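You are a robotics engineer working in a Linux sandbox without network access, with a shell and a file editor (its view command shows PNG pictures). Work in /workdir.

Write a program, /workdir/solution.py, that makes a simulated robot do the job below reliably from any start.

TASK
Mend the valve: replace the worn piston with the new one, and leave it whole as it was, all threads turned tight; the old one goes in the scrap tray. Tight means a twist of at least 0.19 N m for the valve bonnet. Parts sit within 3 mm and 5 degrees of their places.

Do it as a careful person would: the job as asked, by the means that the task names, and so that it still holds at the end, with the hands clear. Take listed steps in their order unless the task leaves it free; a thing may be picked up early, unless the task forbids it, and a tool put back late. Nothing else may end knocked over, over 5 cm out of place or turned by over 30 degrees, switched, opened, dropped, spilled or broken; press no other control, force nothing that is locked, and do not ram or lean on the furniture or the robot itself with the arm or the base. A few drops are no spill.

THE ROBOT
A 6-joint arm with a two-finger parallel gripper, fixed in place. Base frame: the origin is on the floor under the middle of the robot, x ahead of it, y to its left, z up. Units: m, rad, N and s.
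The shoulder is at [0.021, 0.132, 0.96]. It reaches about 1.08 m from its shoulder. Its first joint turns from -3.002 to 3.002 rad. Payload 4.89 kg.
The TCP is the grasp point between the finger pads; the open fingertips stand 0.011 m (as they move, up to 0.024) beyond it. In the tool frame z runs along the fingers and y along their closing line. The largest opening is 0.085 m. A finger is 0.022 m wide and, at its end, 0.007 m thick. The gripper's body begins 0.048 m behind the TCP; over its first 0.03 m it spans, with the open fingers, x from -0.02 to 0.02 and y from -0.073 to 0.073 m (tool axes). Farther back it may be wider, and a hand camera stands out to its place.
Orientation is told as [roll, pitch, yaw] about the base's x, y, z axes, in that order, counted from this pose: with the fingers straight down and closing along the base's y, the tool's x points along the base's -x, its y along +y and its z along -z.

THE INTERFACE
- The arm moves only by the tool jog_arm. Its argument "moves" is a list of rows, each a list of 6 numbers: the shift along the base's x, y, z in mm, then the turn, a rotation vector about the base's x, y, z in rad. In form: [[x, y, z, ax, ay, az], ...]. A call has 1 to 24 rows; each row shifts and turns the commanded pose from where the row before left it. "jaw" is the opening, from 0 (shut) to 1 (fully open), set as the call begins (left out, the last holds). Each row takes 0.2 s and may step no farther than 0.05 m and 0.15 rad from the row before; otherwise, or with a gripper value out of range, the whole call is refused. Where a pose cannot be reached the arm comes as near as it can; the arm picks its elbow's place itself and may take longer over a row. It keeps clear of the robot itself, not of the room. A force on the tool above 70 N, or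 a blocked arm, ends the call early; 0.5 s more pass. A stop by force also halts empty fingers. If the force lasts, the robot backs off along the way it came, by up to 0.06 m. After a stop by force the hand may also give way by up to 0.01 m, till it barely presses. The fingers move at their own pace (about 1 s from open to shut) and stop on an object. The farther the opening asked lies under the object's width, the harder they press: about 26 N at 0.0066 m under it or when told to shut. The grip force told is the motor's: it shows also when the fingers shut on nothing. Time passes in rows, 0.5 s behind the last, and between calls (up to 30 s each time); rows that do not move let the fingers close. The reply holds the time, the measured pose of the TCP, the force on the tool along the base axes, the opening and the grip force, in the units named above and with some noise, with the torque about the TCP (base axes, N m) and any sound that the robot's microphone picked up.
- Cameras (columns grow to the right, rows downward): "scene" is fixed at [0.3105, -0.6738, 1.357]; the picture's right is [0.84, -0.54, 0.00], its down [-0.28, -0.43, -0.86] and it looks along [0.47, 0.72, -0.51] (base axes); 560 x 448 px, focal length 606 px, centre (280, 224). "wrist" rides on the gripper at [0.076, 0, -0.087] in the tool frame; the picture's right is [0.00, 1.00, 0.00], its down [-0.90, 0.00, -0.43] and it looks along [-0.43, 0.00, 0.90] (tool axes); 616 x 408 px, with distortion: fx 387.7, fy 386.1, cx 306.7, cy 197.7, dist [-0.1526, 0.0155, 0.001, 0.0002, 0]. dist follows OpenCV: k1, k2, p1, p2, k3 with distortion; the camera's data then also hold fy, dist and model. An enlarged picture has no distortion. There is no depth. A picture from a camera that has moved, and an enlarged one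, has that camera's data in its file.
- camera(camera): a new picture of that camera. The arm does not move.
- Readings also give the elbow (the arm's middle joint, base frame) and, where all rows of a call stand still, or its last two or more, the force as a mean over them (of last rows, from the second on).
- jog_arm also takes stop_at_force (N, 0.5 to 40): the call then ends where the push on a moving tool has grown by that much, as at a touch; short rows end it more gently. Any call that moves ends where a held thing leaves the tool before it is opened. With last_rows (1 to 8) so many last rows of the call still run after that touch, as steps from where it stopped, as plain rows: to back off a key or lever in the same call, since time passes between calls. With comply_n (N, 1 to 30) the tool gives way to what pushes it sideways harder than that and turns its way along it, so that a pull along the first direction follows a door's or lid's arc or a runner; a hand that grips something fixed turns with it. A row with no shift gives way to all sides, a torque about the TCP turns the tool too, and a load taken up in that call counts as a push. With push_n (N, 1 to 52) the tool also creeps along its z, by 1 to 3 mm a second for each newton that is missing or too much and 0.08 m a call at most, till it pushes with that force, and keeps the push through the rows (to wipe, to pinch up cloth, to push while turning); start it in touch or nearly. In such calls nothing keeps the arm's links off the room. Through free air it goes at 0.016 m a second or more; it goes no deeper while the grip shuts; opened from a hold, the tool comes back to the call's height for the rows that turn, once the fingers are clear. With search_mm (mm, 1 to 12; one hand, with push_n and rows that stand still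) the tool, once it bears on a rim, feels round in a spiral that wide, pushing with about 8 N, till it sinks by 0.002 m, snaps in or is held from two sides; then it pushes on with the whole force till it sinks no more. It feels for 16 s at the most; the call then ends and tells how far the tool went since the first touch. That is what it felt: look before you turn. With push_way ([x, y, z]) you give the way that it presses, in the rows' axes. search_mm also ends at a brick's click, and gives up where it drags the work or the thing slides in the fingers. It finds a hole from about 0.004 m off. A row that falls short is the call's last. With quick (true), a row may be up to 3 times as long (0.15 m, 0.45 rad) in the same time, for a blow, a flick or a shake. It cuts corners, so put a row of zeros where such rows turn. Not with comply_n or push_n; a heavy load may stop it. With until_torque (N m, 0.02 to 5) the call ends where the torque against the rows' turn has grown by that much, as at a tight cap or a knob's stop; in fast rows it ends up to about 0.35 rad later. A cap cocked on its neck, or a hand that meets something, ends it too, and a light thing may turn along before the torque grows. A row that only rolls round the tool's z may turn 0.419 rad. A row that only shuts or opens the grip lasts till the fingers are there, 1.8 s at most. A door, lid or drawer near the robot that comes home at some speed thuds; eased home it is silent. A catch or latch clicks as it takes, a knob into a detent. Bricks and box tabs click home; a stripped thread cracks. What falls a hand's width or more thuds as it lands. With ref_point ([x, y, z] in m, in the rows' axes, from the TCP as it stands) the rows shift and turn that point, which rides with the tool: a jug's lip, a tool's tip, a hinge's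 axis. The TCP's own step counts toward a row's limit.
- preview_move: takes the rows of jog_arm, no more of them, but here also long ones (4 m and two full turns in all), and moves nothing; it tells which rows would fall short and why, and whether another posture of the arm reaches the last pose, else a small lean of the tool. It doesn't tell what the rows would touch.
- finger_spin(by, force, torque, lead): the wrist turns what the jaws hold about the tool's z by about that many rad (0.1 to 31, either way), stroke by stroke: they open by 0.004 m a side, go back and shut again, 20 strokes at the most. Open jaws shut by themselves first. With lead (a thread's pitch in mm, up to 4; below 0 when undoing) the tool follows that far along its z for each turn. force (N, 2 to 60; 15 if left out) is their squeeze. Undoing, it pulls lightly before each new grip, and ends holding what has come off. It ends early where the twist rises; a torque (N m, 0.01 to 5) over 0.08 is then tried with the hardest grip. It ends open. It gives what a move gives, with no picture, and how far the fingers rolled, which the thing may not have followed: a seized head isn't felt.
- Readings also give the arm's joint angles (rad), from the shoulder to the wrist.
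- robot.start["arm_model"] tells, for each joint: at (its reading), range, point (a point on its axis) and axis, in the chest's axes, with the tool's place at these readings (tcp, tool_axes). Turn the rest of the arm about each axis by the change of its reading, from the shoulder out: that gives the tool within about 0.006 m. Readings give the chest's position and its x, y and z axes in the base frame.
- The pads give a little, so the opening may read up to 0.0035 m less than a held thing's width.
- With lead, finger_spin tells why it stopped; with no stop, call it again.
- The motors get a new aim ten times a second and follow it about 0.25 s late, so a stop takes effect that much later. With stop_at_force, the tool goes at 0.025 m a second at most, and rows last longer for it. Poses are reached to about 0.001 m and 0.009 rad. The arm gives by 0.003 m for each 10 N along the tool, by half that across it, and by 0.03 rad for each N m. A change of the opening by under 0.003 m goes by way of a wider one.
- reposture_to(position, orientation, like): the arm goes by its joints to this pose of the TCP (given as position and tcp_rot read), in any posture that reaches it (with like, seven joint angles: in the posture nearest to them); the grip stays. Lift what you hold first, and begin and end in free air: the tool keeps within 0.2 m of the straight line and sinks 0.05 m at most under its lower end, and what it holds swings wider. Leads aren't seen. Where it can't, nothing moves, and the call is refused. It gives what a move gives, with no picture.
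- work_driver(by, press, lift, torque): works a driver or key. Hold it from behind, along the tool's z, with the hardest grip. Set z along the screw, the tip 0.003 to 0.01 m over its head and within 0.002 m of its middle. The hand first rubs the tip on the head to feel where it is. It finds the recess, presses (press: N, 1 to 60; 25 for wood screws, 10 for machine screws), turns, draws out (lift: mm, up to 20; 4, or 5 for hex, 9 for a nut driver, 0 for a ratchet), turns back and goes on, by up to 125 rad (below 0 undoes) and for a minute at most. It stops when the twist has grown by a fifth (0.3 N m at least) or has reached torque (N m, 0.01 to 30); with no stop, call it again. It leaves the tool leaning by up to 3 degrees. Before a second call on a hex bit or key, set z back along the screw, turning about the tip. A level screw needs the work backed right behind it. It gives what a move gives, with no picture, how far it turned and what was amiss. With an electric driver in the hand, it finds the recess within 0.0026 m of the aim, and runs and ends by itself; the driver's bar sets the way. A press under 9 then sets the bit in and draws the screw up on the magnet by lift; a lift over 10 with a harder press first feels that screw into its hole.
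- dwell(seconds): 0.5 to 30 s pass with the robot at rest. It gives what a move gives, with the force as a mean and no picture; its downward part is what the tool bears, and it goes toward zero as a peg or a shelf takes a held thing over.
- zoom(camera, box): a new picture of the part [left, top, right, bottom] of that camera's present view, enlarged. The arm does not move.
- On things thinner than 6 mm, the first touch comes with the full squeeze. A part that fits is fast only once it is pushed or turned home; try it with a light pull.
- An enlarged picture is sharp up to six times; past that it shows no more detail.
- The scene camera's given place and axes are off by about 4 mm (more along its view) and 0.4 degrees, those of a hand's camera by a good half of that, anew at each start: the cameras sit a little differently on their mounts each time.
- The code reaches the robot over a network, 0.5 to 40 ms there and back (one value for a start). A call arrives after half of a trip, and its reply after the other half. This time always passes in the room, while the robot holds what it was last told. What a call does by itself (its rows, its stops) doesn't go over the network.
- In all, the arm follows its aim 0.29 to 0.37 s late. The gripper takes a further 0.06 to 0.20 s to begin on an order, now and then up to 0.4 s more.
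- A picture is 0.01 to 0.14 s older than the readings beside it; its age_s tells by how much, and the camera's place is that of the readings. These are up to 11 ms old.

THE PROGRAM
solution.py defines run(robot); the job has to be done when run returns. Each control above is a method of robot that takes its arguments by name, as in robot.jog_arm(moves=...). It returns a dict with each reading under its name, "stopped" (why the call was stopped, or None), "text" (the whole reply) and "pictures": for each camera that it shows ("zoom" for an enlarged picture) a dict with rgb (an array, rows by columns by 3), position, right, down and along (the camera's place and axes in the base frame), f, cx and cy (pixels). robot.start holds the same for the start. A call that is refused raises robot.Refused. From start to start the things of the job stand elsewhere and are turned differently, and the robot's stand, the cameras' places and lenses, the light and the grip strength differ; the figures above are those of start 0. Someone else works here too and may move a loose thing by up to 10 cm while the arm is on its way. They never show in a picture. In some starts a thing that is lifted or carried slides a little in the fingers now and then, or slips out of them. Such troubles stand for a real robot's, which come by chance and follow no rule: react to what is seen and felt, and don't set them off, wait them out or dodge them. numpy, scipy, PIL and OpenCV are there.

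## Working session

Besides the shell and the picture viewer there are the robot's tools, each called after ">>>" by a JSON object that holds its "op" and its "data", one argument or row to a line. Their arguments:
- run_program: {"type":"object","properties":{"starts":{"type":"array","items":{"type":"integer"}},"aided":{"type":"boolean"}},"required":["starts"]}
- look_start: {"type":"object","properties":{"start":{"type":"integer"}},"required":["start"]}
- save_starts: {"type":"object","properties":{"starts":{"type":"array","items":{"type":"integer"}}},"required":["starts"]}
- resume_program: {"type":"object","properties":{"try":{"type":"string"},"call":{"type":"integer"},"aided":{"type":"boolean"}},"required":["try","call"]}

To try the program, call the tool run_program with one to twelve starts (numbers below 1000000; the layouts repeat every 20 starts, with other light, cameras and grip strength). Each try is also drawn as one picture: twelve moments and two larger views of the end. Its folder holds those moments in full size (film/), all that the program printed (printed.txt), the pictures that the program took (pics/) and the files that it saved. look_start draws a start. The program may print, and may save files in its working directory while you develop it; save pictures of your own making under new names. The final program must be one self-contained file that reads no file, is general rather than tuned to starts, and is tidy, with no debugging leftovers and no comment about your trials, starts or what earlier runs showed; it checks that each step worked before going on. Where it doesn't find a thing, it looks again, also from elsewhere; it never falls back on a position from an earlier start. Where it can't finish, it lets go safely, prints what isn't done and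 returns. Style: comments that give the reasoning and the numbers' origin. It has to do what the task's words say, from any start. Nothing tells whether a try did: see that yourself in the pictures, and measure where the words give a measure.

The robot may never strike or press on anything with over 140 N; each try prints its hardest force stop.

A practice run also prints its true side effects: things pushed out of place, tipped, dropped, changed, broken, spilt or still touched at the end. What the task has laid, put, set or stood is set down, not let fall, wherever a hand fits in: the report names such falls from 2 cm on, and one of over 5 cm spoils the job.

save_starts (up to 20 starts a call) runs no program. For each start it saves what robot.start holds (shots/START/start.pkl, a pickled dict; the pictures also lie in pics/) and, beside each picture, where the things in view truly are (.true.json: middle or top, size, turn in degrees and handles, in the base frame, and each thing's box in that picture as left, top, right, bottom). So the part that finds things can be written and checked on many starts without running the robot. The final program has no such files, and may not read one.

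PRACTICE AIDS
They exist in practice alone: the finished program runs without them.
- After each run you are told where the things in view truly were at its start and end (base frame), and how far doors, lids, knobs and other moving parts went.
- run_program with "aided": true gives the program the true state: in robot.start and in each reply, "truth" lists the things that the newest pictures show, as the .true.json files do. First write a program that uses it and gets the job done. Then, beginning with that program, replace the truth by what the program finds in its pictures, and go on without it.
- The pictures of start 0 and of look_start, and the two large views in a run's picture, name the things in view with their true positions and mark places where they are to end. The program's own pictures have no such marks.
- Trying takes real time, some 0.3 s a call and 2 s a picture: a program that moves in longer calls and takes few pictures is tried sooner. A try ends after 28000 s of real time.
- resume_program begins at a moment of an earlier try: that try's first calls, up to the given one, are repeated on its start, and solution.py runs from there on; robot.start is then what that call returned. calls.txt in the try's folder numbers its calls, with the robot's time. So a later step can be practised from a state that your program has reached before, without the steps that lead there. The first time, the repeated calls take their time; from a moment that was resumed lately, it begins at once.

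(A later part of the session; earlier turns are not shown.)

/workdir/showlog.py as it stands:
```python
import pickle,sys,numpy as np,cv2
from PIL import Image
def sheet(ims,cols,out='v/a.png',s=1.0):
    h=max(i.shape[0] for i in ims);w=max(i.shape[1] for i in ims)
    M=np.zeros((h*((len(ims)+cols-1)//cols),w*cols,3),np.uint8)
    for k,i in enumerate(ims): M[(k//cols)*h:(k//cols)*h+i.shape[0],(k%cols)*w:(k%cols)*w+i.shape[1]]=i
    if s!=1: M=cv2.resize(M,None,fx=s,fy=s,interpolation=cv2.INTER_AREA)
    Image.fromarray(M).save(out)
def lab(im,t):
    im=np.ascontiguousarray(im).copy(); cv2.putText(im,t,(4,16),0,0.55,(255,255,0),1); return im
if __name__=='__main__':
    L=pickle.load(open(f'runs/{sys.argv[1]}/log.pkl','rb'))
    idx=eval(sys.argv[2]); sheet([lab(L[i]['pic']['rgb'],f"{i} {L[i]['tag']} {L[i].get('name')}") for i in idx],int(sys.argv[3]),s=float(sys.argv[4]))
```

View /workdir/runs/013_start0/film.png

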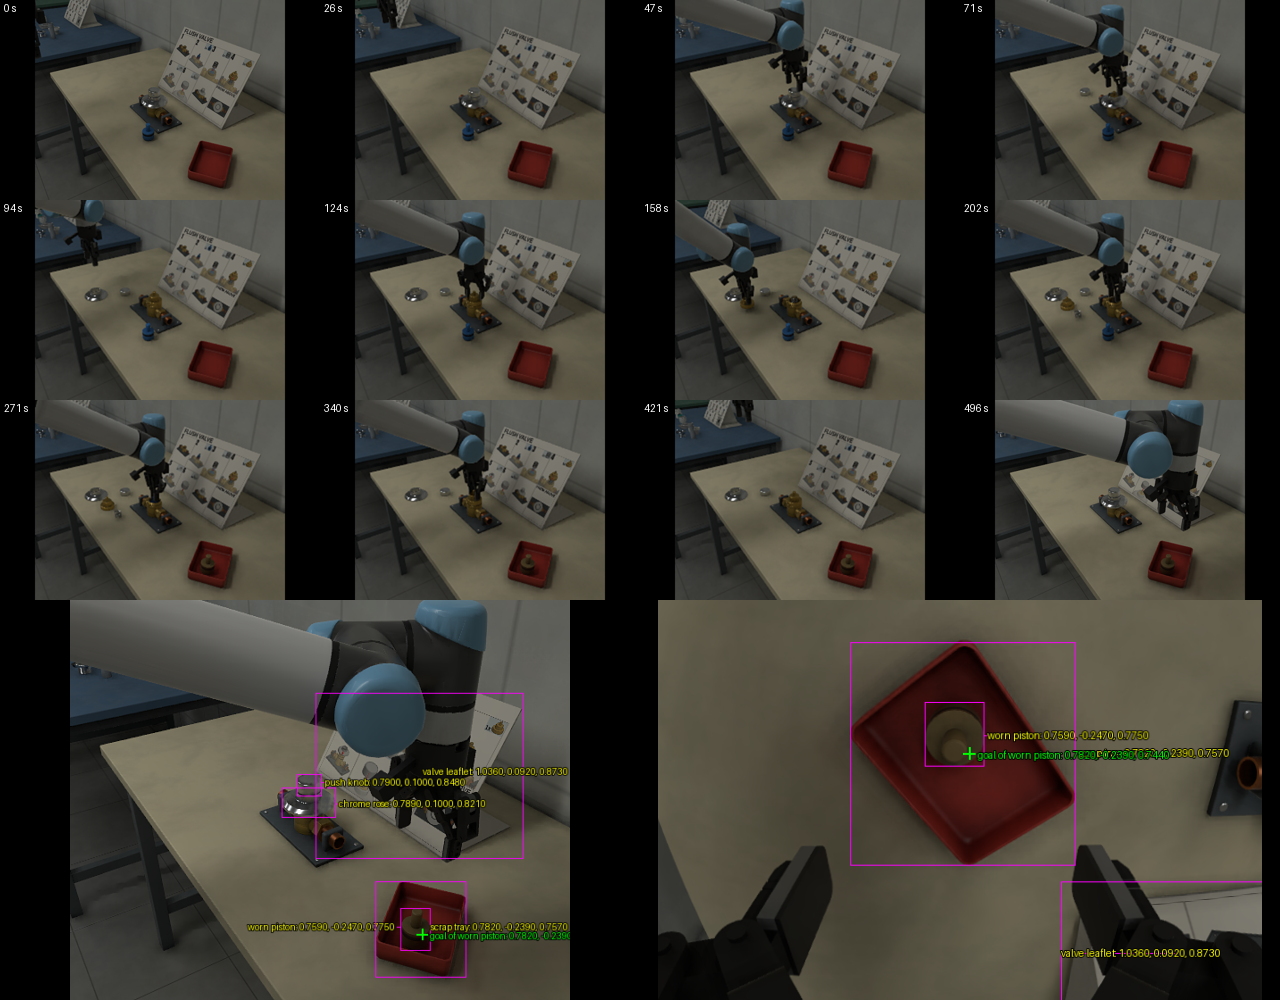

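```bash
cd /workdir; cut -c1-190 runs/013_start0/exp.txt | grep -v "^ *> \(find\|examine\)" | head -150
```

```text
  pic 0 [0.7317 0.1157 1.0797 0.     0.     0.    ]
  calibrate 1 (array([0.7916, 0.0961, 0.7317, 0.0029]), array([-0.    ,  0.0001, -0.0001,  0.0003,  0.0002,  0.0001]), 111)
  pic 1 [0.7775 0.0123 0.9219 0.45   0.     0.002 ]
  pic 2 [ 0.7782  0.1778  0.9208 -0.451   0.     -0.003 ]
  pic 3 [ 0.7928  0.1098  0.9395 -0.005   0.002  -1.567 ]
  pic 4 [ 0.7795  0.0955  0.9398  0.002  -0.004  -0.002 ]
  pic 5 [ 0.7926  0.0827  0.9395  0.     -0.002   1.571 ]
  calibrate 6 (array([0.7903, 0.1001, 0.7407, 0.0039]), array([ 0.002 ,  0.0011, -0.0084,  0.0037, -0.0041, -0.0002]), 548)
> survey 
  pic 6 [ 0.5693  0.3021  1.1011 -0.004  -0.002   0.    ]
  pic 7 [ 0.7463  0.2999  1.0993 -0.004  -0.002   0.002 ]
  pic 8 [ 0.7483 -0.0974  1.1002 -0.004  -0.002   0.002 ]
  pic 9 [ 0.567  -0.0982  1.0998 -0.004  -0.002   0.002 ]
    pic 10 [ 0.7631 -0.2377  0.9877 -0.004  -0.002   0.002 ]
  < find_tray  = None | t36.4 p[ 0.7631 -0.2377  0.9877 -0.004  -0.002   0.002 ] o0.0854 F[-0.2, 0.4, 0.0] Tz0.04
      pic 11 [ 0.6937 -0.005   0.9119 -0.004  -0.002   0.002 ]
      fit new piston 1 up P([ 0.6949 -0.0105  0.7717] tilt 0 head 0) q 0.91
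    < examine = P([ 0.6949 -0.0105  0.7717] tilt 0 head 0) | t39.0 p[ 0.6937 -0.005   0.9119 -0.004  -0.002   0.002 ] o0.0854 F[-0.9, -1.0, -0.5] Tz-0.01
      TRUE new piston err mm [ 0.9 -0.5  0.7] tilt 0 yaw 69.0
  < find = P([ 0.6949 -0.0105  0.7717] tilt 0 head 0) | t39.0 p[ 0.6937 -0.005   0.9119 -0.004  -0.002   0.002 ] o0.0854 F[-0.9, -1.0, -0.5] Tz-0.01
> take_off knob
  pic 12 [ 0.6333 -0.01    1.1001 -0.004  -0.002   0.002 ]
  > lift_off knob
    > pinch knob P([0.7903 0.1001 0.8487] tilt 0 head 0) [0.7903 0.1001 0.8622 0.     0.     0.    ] 0.0460
      < feel 0.8622 8 = False | t49.7 p[ 0.7905  0.0996  0.8608 -0.003  -0.002   0.002 ] o0.0702 F[-0.7, 0.8, 0.4] Tz0.02
      < shut_on 0.0460 = True | t52.7 p[ 0.7899  0.1001  0.8625  0.      0.003  -0.005 ] o0.046 F[0.7, -0.1, 1.1] Tz-0.03
    < pinch = True | t52.7 p[ 0.7899  0.1001  0.8625  0.      0.003  -0.005 ] o0.046 F[0.7, -0.1, 1.1] Tz-0.03
      !! ['heard: pop'] | t54.2 p[ 0.7901  0.1001  0.877   0.      0.003  -0.003 ] o0.046 F[0.1, 0.4, -0.8] Tz-0.03
    < feel 0.8783 25 = False | t54.2 p[ 0.7901  0.1001  0.877   0.      0.003  -0.003 ] o0.046 F[0.1, 0.4, -0.8] Tz-0.03
  < lift_off = True | t54.2 p[ 0.7901  0.1001  0.877   0.      0.003  -0.003 ] o0.046 F[0.1, 0.4, -0.8] Tz-0.03
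  > lay_out 
    < free_spot [0.7703 0.3201] (0,0,0) [(5532, 3)] 0.0230 = [0.77   0.32   0.7662 0.     0.     0.    ] | t54.2 p[ 0.7901  0.1001  0.877   0.      0.003  -0.003 ] o0.046 F[0.1, 0.4, -0.8] T
    < carry [0.77   0.32   0.7662 0.     0.     0.    ] = None | t59.5 p[0.7699 0.3216 0.7776 0.004  0.     0.003 ] o0.046 F[-0.5, 0.6, -0.2] Tz-0.03
    > set_down 
      < feel 0.7462 3 = True | t61.2 p[0.7703 0.3211 0.7663 0.004  0.     0.003 ] o0.046 F[0.9, -0.2, -0.1] Tz0.0
        pic 13 [ 0.7691  0.3212  0.9107 -0.004   0.      0.004 ]
        fit knob 1 up P([0.7706 0.3213 0.7527] tilt 0 head 0) q 0.80
      < examine = P([0.7706 0.3213 0.7527] tilt 0 head 0) | t64.6 p[ 0.7691  0.3212  0.9107 -0.004   0.      0.004 ] o0.0849 F[0.1, 0.2, 0.1] Tz0.04
        TRUE knob err mm [0.6 0.3 0.7] tilt 0 yaw -90.0
    < find = P([0.7706 0.3213 0.7527] tilt 0 head 0) | t64.6 p[ 0.7691  0.3212  0.9107 -0.004   0.      0.004 ] o0.0849 F[0.1, 0.2, 0.1] Tz0.04
> take_off rose
  pic 14 [ 0.6332 -0.0094  1.1009 -0.002   0.      0.004 ]
  > lift_off rose
    > pinch rose P([0.7903 0.1001 0.8212] tilt 0 head 0) [0.7903 0.1001 0.8467 0.     0.     0.    ] 0.0500
      < feel 0.8467 8 = False | t73.9 p[ 0.7903  0.0994  0.847  -0.002   0.     -0.005 ] o0.0741 F[-0.1, -0.4, 0.2] Tz0.0
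      < shut_on 0.0500 = True | t79.4 p[ 0.791   0.1003  0.847  -0.003   0.     -0.005 ] o0.05 F[0.4, 0.1, 2.2] Tz-0.01
    < pinch = True | t79.4 p[ 0.791   0.1003  0.847  -0.003   0.     -0.005 ] o0.05 F[0.4, 0.1, 2.2] Tz-0.01
    < feel 0.8813 25 = False | t82.3 p[ 0.7909  0.1002  0.8817 -0.003   0.     -0.005 ] o0.05 F[0.2, 0.4, -0.1] Tz-0.04
  < lift_off = True | t82.3 p[ 0.7909  0.1002  0.8817 -0.003   0.     -0.005 ] o0.05 F[0.2, 0.4, -0.1] Tz-0.04
  > lay_out 
    < free_spot [0.6553 0.3801] (0,0,0) [(7403, 3)] 0.0520 = [0.655  0.38   0.7807 0.     0.     0.    ] | t82.3 p[ 0.7909  0.1002  0.8817 -0.003   0.     -0.005 ] o0.05 F[0.2, 0.4, -0.1] Tz
    < carry [0.655  0.38   0.7807 0.     0.     0.    ] = None | t89.2 p[0.6556 0.3821 0.7939 0.     0.002  0.    ] o0.05 F[0.1, -0.3, -1.3] Tz-0.02
    > set_down 
      < feel 0.7607 3 = True | t91.1 p[ 0.6553  0.3817  0.7805 -0.002   0.      0.    ] o0.05 F[-0.6, -0.4, 0.9] Tz0.03
        pic 15 [ 0.6543  0.3834  0.9132 -0.002   0.      0.002 ]
        fit rose 1 up P([0.6549 0.3819 0.7552] tilt 0 head 0) q 0.85
      < examine = P([0.6549 0.3819 0.7552] tilt 0 head 0) | t94.4 p[ 0.6543  0.3834  0.9132 -0.002   0.      0.002 ] o0.0853 F[0.0, 0.9, 0.6] Tz0.0
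        TRUE rose err mm [ 0.9 -0.1  1.2] tilt 0 yaw -90.0
    < find = P([0.6549 0.3819 0.7552] tilt 0 head 0) | t94.4 p[ 0.6543  0.3834  0.9132 -0.002   0.      0.002 ] o0.0853 F[0.0, 0.9, 0.6] Tz0.0
> take_off bonnet
  pic 16 [ 0.6315 -0.0086  1.101   0.      0.      0.002 ]
  > lift_off bonnet
    > pinch bonnet P([0.7903 0.1001 0.8257] tilt 0 head 0) [0.7903 0.1001 0.8407 0.     0.     0.    ] 0.0380
      < feel 0.8407 8 = False | t106.3 p[ 0.7894  0.1002  0.8408 -0.002   0.      0.002 ] o0.0622 F[0.4, 0.5, 0.5] Tz0.02
      < shut_on 0.0380 = True | t110.6 p[ 0.791   0.1001  0.8414 -0.005   0.004   0.    ] o0.038 F[0.0, -1.0, -0.1] Tz0.0
    < pinch = True | t110.6 p[ 0.791   0.1001  0.8414 -0.005   0.004   0.    ] o0.038 F[0.0, -1.0, -0.1] Tz0.0
    > unscrew 
      < shut_on 0.0380 = True | t115.7 p[ 0.7909  0.1004  0.8415 -0.009   0.002  -2.601 ] o0.0381 F[0.3, -0.4, 2.0] Tz0.0
      < shut_on 0.0380 = True | t125.9 p[ 0.791   0.1007  0.8428 -0.007   0.002  -2.599 ] o0.0371 F[0.5, 0.0, 0.0] Tz-0.05
      < shut_on 0.0380 = True | t136.1 p[ 0.7909  0.1007  0.8442 -0.005   0.     -2.599 ] o0.0371 F[-0.6, -0.1, 0.5] Tz-0.04
      < shut_on 0.0380 = True | t145.6 p[ 0.7911  0.1005  0.8443 -0.008   0.003  -2.599 ] o0.0374 F[-0.6, 1.6, -0.2] Tz0.0
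      < feel 0.8563 8 = False | t150.1 p[ 0.7915  0.1004  0.8534 -0.005   0.002   2.602 ] o0.0374 F[-0.2, 0.0, -2.5] Tz0.02
    < feel 0.8708 25 = False | t153.8 p[ 0.7914  0.1002  0.8684 -0.008   0.002   0.009 ] o0.0374 F[0.2, 0.0, -1.8] Tz0.03
  < lift_off = True | t153.8 p[ 0.7914  0.1002  0.8684 -0.008   0.002   0.009 ] o0.0374 F[0.2, 0.0, -1.8] Tz0.03
  > lay_out 
    < free_spot [0.6553 0.2601] (0,0,0) [(6063, 3)] 0.0295 = [0.655  0.26   0.7807 0.     0.     0.    ] | t153.8 p[ 0.7914  0.1002  0.8684 -0.008   0.002   0.009 ] o0.0374 F[0.2, 0.0, -1.8]
    < carry [0.655  0.26   0.7807 0.     0.     0.    ] = None | t157.8 p[0.6556 0.2605 0.7901 0.004  0.002  0.    ] o0.0374 F[-0.7, 1.1, -2.5] Tz0.02
    > set_down 
      < feel 0.7607 3 = True | t159.5 p[0.656  0.2606 0.7796 0.004  0.002  0.    ] o0.0374 F[-0.7, 0.2, -1.9] Tz0.01
        pic 17 [ 0.6554  0.2635  0.913  -0.004   0.      0.    ]
        fit bonnet 1 up P([0.6573 0.2604 0.7657] tilt 0 head 0) q 0.94
      < examine = P([0.6573 0.2604 0.7657] tilt 0 head 0) | t162.6 p[ 0.6554  0.2635  0.913  -0.004   0.      0.    ] o0.0847 F[0.2, -0.4, 0.4] Tz-0.01
        TRUE bonnet err mm [ 0.3 -0.6  0.7] tilt 0 yaw -137.0
    < find = P([0.6573 0.2604 0.7657] tilt 0 head 0) | t162.6 p[ 0.6554  0.2635  0.913  -0.004   0.      0.    ] o0.0847 F[0.2, -0.4, 0.4] Tz-0.01
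> take_off spring
  pic 18 [ 0.6326 -0.0081  1.103  -0.004   0.002   0.    ]
  > lift_off spring
    > pinch spring P([0.7903 0.1001 0.8137] tilt 0 head 0) [0.7903 0.1001 0.8377 0.     0.     0.    ] 0.0260
      < feel 0.8377 8 = False | t173.0 p[ 0.7905  0.0994  0.8384  0.003  -0.003   0.    ] o0.0501 F[0.4, -0.6, -0.8] Tz0.05
      < shut_on 0.0260 = True | t177.3 p[ 0.7908  0.1005  0.8378  0.     -0.002   0.    ] o0.0256 F[0.2, 0.0, 0.6] Tz0.02
    < pinch = True | t177.3 p[ 0.7908  0.1005  0.8378  0.     -0.002   0.    ] o0.0256 F[0.2, 0.0, 0.6] Tz0.02
    < feel 0.8678 25 = False | t180.1 p[ 0.79    0.0997  0.8676  0.     -0.002   0.    ] o0.0256 F[-0.1, 0.4, -1.4] Tz-0.04
  < lift_off = True | t180.1 p[ 0.79    0.0997  0.8676  0.     -0.002   0.    ] o0.0256 F[-0.1, 0.4, -1.4] Tz-0.04
  > lay_out 
    < free_spot [0.6653 0.1701] (0,0,0) [(5280, 3)] 0.0130 = [0.665  0.17   0.7777 0.     0.     0.    ] | t180.1 p[ 0.79    0.0997  0.8676  0.     -0.002   0.    ] o0.0256 F[-0.1, 0.4, -1.4
    < carry [0.665  0.17   0.7777 0.     0.     0.    ] = None | t183.4 p[ 0.6661  0.1714  0.7886  0.     -0.002   0.    ] o0.0256 F[0.0, 0.4, -0.7] Tz-0.02
    > set_down 
      < feel 0.7577 3 = True | t185.2 p[ 0.665   0.172   0.7775  0.     -0.002   0.    ] o0.0256 F[0.0, -0.1, 0.6] Tz0.0
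        pic 19 [ 0.6634  0.1757  0.9125  0.     -0.002   0.    ]
        fit spring 1 up P([0.6638 0.1717 0.7537] tilt 0 head 0) q 0.71
      < examine = P([0.6638 0.1717 0.7537] tilt 0 head 0) | t188.4 p[ 0.6634  0.1757  0.9125  0.     -0.002   0.    ] o0.0851 F[0.5, 0.6, -0.3] Tz0.02
        TRUE spring err mm [ 0.8 -0.3  0.7] tilt 0 yaw -90.0
    < find = P([0.6638 0.1717 0.7537] tilt 0 head 0) | t188.4 p[ 0.6634  0.1757  0.9125  0.     -0.002   0.    ] o0.0851 F[0.5, 0.6, -0.3] Tz0.02
> scrap 
  pic 20 [ 0.6308 -0.0087  1.1013  0.     -0.002   0.    ]
    pic 21 [ 0.7602 -0.2368  0.9885  0.     -0.002   0.    ]
  < find_tray  = None | t194.2 p[ 0.7602 -0.2368  0.9885  0.     -0.002   0.    ] o0.0851 F[0.1, 0.3, -0.3] Tz0.0
  > lift_off worn piston
    > pinch worn piston P([0.7903 0.1001 0.7977] tilt 0 head 0) [0.7903 0.1001 0.8377 0.     0.     0.    ] 0.0160
      < feel 0.8377 8 = False | t201.8 p[ 0.7903  0.1014  0.839  -0.002   0.     -0.002 ] o0.0398 F[0.4, 0.5, 0.7] Tz-0.03
      < shut_on 0.0160 = True | t204.2 p[ 0.7905  0.1001  0.8374 -0.002   0.     -0.002 ] o0.0158 F[-0.8, 0.0, 0.5] Tz-0.01
    < pinch = True | t204.2 p[ 0.7905  0.1001  0.8374 -0.002   0.     -0.002 ] o0.0158 F[-0.8, 0.0, 0.5] Tz-0.01
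    < feel 0.8848 25 = False | t208.2 p[ 0.7907  0.1004  0.8854 -0.002   0.     -0.002 ] o0.0158 F[-0.2, 0.6, -1.6] Tz-0.02
  < lift_off = True | t208.2 p[ 0.7907  0.1004  0.8854 -0.002   0.     -0.002 ] o0.0158 F[-0.2, 0.6, -1.6] Tz-0.02
  > lay_in_tray 
    < carry [ 0.76 -0.25  0.    0.    0.    0.  ] = None | t213.3 p[ 0.7601 -0.2481  0.8607 -0.002   0.002  -0.002 ] o0.0158 F[-0.3, 0.0, -0.7] Tz0.02
    pic 22 [ 0.7601 -0.2481  0.8607 -0.002   0.002  -0.002 ]
    > set_down 
      < feel 0.7917 3 = True | t217.5 p[ 0.7597 -0.2473  0.8155 -0.002   0.     -0.002 ] o0.0158 F[-0.5, 0.2, 0.0] Tz0.01
  pic 23 [ 0.6329 -0.008   1.1027  0.      0.002   0.007 ]
    pic 24 [ 0.763  -0.2368  0.987   0.      0.002   0.007 ]
  < find_tray  = None | t226.5 p[ 0.763  -0.2368  0.987   0.      0.002   0.007 ] o0.0847 F[0.5, 0.4, 0.5] Tz-0.01
  > lift_off worn piston
  < lift_off = False | t226.5 p[ 0.763  -0.2368  0.987   0.      0.002   0.007 ] o0.0847 F[0.5, 0.4, 0.5] Tz-0.01
      pic 25 [ 0.7592 -0.2437  0.9114  0.      0.002   0.007 ]
      fit worn piston 1 up P([ 0.7598 -0.2478  0.7757] tilt 0 head 0) q 0.86
    < examine = P([ 0.7598 -0.2478  0.7757] tilt 0 head 0) | t228.2 p[ 0.7592 -0.2437  0.9114  0.      0.002   0.007 ] o0.0847 F[-0.8, 0.4, 0.0] Tz-0.01
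      TRUE worn piston err mm [ 0.8 -0.8  0.7] tilt 0 yaw -90.0
  < find = P([ 0.7598 -0.2478  0.7757] tilt 0 head 0) | t228.2 p[ 0.7592 -0.2437  0.9114  0.      0.002   0.007 ] o0.0847 F[-0.8, 0.4, 0.0] Tz-0.01
> put_on new piston
  pic 26 [ 0.633  -0.0068  1.1031  0.      0.002   0.007 ]
  > fetch new piston
        pic 27 [ 0.6926 -0.0082  0.9147 -0.003   0.      0.007 ]
        fit new piston 1 up P([ 0.6947 -0.0098  0.7717] tilt 0 head 0) q 0.91
      < examine = P([ 0.6947 -0.0098  0.7717] tilt 0 head 0) | t234.2 p[ 0.6926 -0.0082  0.9147 -0.003   0.      0.007 ] o0.0847 F[-0.1, -0.1, -1.0] Tz-0.02
        TRUE new piston err mm [0.7 0.2 0.7] tilt 0 yaw 69.0
    < find = P([ 0.6947 -0.0098  0.7717] tilt 0 head 0) | t234.2 p[ 0.6926 -0.0082  0.9147 -0.003   0.      0.007 ] o0.0847 F[-0.1, -0.1, -1.0] Tz-0.02
    > pinch new piston P([ 0.6947 -0.0098  0.7717] tilt 0 head 0) [ 0.6947 -0.0098  0.8117  0.      0.      0.    ] 0.0160
      < feel 0.8117 8 = False | t240.2 p[ 0.6952 -0.0107  0.8136  0.      0.005  -0.001 ] o0.0398 F[0.0, -0.1, -0.5] Tz0.02
      < shut_on 0.0160 = True | t244.6 p[ 0.6949 -0.0094  0.8114 -0.003  -0.002   0.007 ] o0.0156 F[0.6, 0.6, 0.1] Tz-0.01
    < pinch = True | t244.6 p[ 0.6949 -0.0094  0.8114 -0.003  -0.002   0.007 ] o0.0156 F[0.6, 0.6, 0.1] Tz-0.01
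  > insert 
    < carry [0.7903 0.1001 0.8377 0.     0.     0.    ] = None | t247.8 p[ 0.7891  0.1024  0.895  -0.003  -0.002   0.007 ] o0.0156 F[0.2, 0.5, -0.1] Tz-0.02
    < feel 0.8327 5 = True | t251.1 p[ 0.7916  0.101   0.876   0.      0.005  -0.002 ] o0.0156 F[0.3, -1.0, -0.5] Tz-0.02
      !! ['the tool went since the first touch: [0.001, -0.0006, 0.0001]'] | t271.3 p[ 0.7923  0.1002  0.8373 -0.005   0.011  -0.028 ] o0.0156 F[-5.3, -0.6, 11.2] Tz-0.03
    < search 8 = None | t271.3 p[ 0.7923  0.1002  0.8373 -0.005   0.011  -0.028 ] o0.0156 F[-5.3, -0.6, 11.2] Tz-0.03
  < insert = True | t271.3 p[ 0.7923  0.1002  0.8373 -0.005   0.011  -0.028 ] o0.0156 F[-5.3, -0.6, 11.2] Tz-0.03
  > is_seated new piston
    < feel 0.8466 5 = True | t282.2 p[0.7905 0.1003 0.8517 0.     0.001  0.    ] o0.0 F[0.1, 0.5, 1.2] Tz-0.03
  < is_seated = True | t283.6 p[0.7905 0.1004 0.8817 0.     0.001  0.    ] o0.0 F[-1.0, 0.7, 0.2] Tz-0.06
```

```bash
cd /workdir; cut -c1-170 runs/013_start0/exp.txt | tail -n +172 | grep -v "^ *> \|pic \|< find\|< examine\|< pinch\|< carry" | head -70; cat > bm.py <<'EOF'
import pickle,sys,numpy as np,cv2
from showlog import sheet,lab
def load(r): return pickle.load(open(f'runs/{r}/log.pkl','rb'))
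def rgb(p): return cv2.imdecode(p['raw']['rgb'],cv2.IMREAD_UNCHANGED)
def bmap(b):
    im=np.zeros(b['bare'].shape+(3,),np.uint8); im[b['viewed']]=(70,70,70); im[b['top']]=(0,110,0); im[b['bare']&b['top']]=(120,200,120); im[b['bare']&~b['top']]=(200,200,0)
    im[...,2]=np.maximum(im[...,2],b['leaflet']/0.27*255); return cv2.resize(im,None,fx=1.9,fy=1.9,interpolation=cv2.INTER_NEAREST)
if __name__=='__main__':
    L=load(sys.argv[1]); ims=[lab(rgb(L['pics'][i]),str(i)) for i in eval(sys.argv[2])]
    sheet(ims+[bmap(L['bench'])],int(sys.argv[3]),s=float(sys.argv[4]))
EOF
python bm.py 013_start17 "[6,7,8,9,11]" 3 0.9
```

```text
        fit spring 1 up P([0.6637 0.1716 0.7537] tilt 0 head 0) q 0.69
        TRUE spring err mm [ 0.7 -0.4  0.7] tilt 0 yaw -90.0
      < feel 0.7777 8 = False | t294.7 p[ 0.6638  0.1712  0.778  -0.003  -0.002  -0.002 ] o0.0498 F[0.2, -0.3, -0.5] Tz0.01
      < shut_on 0.0260 = True | t296.3 p[ 0.6638  0.1712  0.778  -0.003  -0.002  -0.002 ] o0.0255 F[0.3, -0.3, 0.7] Tz-0.01
    < feel 0.8327 5 = True | t303.9 p[ 0.7915  0.0998  0.8381 -0.003  -0.003  -0.002 ] o0.0255 F[-1.0, 0.3, 0.6] Tz-0.02
  < insert = True | t303.9 p[ 0.7915  0.0998  0.8381 -0.003  -0.003  -0.002 ] o0.0255 F[-1.0, 0.3, 0.6] Tz-0.02
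    < feel 0.8446 5 = True | t312.4 p[ 0.7913  0.101   0.8499  0.002  -0.004  -0.002 ] o0.021 F[0.4, -0.6, 1.1] Tz0.03
  < is_seated = True | t313.7 p[ 0.7917  0.1016  0.88    0.003  -0.005  -0.002 ] o0.02 F[-0.6, 0.0, 0.6] Tz0.04
        fit bonnet 1 up P([0.6571 0.2608 0.7657] tilt 0 head 0) q 0.94
        TRUE bonnet err mm [ 0.1 -0.2  0.7] tilt 0 yaw -137.0
      < feel 0.7807 8 = False | t327.4 p[ 0.6566  0.262   0.781  -0.005  -0.002   0.007 ] o0.0622 F[-0.7, -0.3, -0.6] Tz0.04
      < shut_on 0.0380 = True | t329.9 p[ 0.6571  0.2606  0.7811 -0.002  -0.001  -0.002 ] o0.0375 F[0.5, 1.1, 0.7] Tz0.02
    < feel 0.8417 5 = True | t339.9 p[ 0.7902  0.0998  0.8473  0.005   0.004  -0.002 ] o0.0375 F[-0.6, 1.2, -1.7] Tz0.02
  < insert = True | t339.9 p[ 0.7902  0.0998  0.8473  0.005   0.004  -0.002 ] o0.0375 F[-0.6, 1.2, -1.7] Tz0.02
    < twist  = -0.0200 | t342.7 p[ 0.7902  0.0998  0.8473  0.005   0.004  -0.002 ] o0.0375 F[-3.0, 0.7, -2.2] Tz-0.03
    < shut_on 0.0380 = True | t351.8 p[0.7912 0.0995 0.8452 0.004  0.002  2.595 ] o0.0371 F[0.3, 0.5, -0.1] Tz0.02
    < shut_on 0.0380 = True | t361.8 p[ 0.7904  0.0997  0.8455 -0.002   0.004   2.599 ] o0.037 F[1.3, 1.1, 0.9] Tz0.0
    < shut_on 0.0380 = True | t371.4 p[0.7903 0.1    0.8436 0.002  0.003  2.597 ] o0.0377 F[2.4, 2.9, -0.1] Tz-0.02
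    < shut_on 0.0380 = True | t381.5 p[ 0.7902  0.0999  0.8419 -0.003   0.003   2.595 ] o0.0375 F[0.3, -0.7, 0.2] Tz0.05
    !! ['stopped in row 4: the torque grew by the amount asked; the commanded pose is now the measured one'] | t382.6 p[ 0.7898  0.1001  0.8417 -0.003   0.002   1.977 ] o
    < twist  = 0.0967 | t386.4 p[ 0.7899  0.1     0.8417 -0.004   0.      2.052 ] o0.0375 F[-2.8, 2.3, 0.3] Tz0.09
    < twist  = 0.1800 | t390.1 p[ 0.7898  0.1     0.8417 -0.004  -0.002   1.977 ] o0.0375 F[1.2, 2.9, -0.2] Tz0.19
    < twist  = 0.2167 | t393.9 p[ 0.7898  0.1     0.8417 -0.004  -0.002   1.897 ] o0.0375 F[2.0, 3.4, 0.2] Tz0.22
    < twist  = 0.2800 | t397.6 p[ 0.7899  0.1     0.8417 -0.004  -0.002   1.817 ] o0.0375 F[0.0, 0.1, 0.6] Tz0.3
    < twist  = 0.2367 | t401.4 p[ 0.79    0.0997  0.8416 -0.002  -0.002   1.731 ] o0.0375 F[0.1, -0.8, 0.1] Tz0.25
    < twist  = 0.3267 | t405.1 p[ 0.7899  0.0997  0.8416 -0.001   0.002   1.653 ] o0.0375 F[0.0, -0.3, 0.2] Tz0.31
  < screw_tight = True | t405.1 p[ 0.7899  0.0997  0.8416 -0.001   0.002   1.653 ] o0.0375 F[0.0, -0.3, 0.2] Tz0.31
    < feel 0.8686 5 = True | t416.8 p[ 0.7903  0.0996  0.8739  0.004  -0.004   0.    ] o0.0 F[0.2, -0.5, 0.8] Tz0.01
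  < is_seated = True | t418.1 p[0.7899 0.1002 0.9036 0.002  0.005  0.    ] o0.0 F[0.1, -0.2, 0.5] Tz-0.01
        fit rose 1 up P([0.6551 0.3817 0.7552] tilt 0 head 0) q 0.85
        TRUE rose err mm [ 1.1 -0.3  1.2] tilt 0 yaw -90.0
      < feel 0.7807 8 = False | t428.3 p[ 0.6577  0.3812  0.7809 -0.004  -0.003   0.    ] o0.0741 F[0.7, -0.6, 0.5] Tz-0.01
      < shut_on 0.0500 = True | t431.5 p[0.6554 0.3817 0.7808 0.002  0.003  0.    ] o0.0501 F[0.0, -0.3, -0.2] Tz0.0
    < feel 0.8417 5 = True | t444.7 p[ 0.7903  0.1002  0.8472  0.002  -0.004  -0.004 ] o0.0501 F[0.1, -0.5, 1.2] Tz-0.01
  < insert = True | t444.7 p[ 0.7903  0.1002  0.8472  0.002  -0.004  -0.004 ] o0.0501 F[0.1, -0.5, 1.2] Tz-0.01
    < feel 0.8518 5 = True | t454.1 p[0.7897 0.1    0.8577 0.     0.005  0.002 ] o0.0404 F[0.6, 0.6, 1.0] Tz-0.03
  < is_seated = True | t455.4 p[0.7894 0.0999 0.8872 0.     0.005  0.002 ] o0.0404 F[0.1, -0.2, 0.4] Tz-0.01
        fit knob 1 up P([0.771  0.3211 0.7527] tilt 0 head 0) q 0.80
        TRUE knob err mm [1.  0.1 0.7] tilt 0 yaw -90.0
      < feel 0.7662 8 = False | t467.4 p[ 0.7707  0.321   0.7665  0.005  -0.004   0.002 ] o0.0706 F[0.6, 0.3, -0.5] Tz0.0
      < shut_on 0.0460 = True | t469.6 p[ 0.7707  0.3209  0.7664  0.007  -0.003   0.002 ] o0.046 F[0.1, 0.2, 0.1] Tz0.01
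      !! ['heard: snap'] | t478.6 p[ 0.7903  0.0998  0.8624  0.007  -0.003  -0.007 ] o0.046 F[0.6, 0.3, 0.6] Tz-0.01
    < feel 0.8572 8 = True | t478.6 p[ 0.7903  0.0998  0.8624  0.007  -0.003  -0.007 ] o0.046 F[0.6, 0.3, 0.6] Tz-0.01
  < insert = True | t478.6 p[ 0.7903  0.0998  0.8624  0.007  -0.003  -0.007 ] o0.046 F[0.6, 0.3, 0.6] Tz-0.01
    < feel 0.8786 12 = False | t487.0 p[ 0.7906  0.101   0.8834 -0.002   0.     -0.007 ] o0.0 F[-2.3, 0.8, 9.5] Tz-0.03
  < is_seated = True | t488.4 p[ 0.79    0.1013  0.909  -0.002   0.     -0.007 ] o0.0 F[0.2, -0.4, 0.7] Tz0.0
  < lift_off = False | t491.2 p[ 0.7614 -0.2401  0.9883  0.002   0.002  -0.014 ] o0.0854 F[-0.6, -0.3, 0.5] Tz-0.01
      fit worn piston 1 up P([ 0.7597 -0.2475  0.7757] tilt 0 head 0) q 0.86
      TRUE worn piston err mm [ 0.7 -0.5  0.7] tilt 0 yaw -90.0
```

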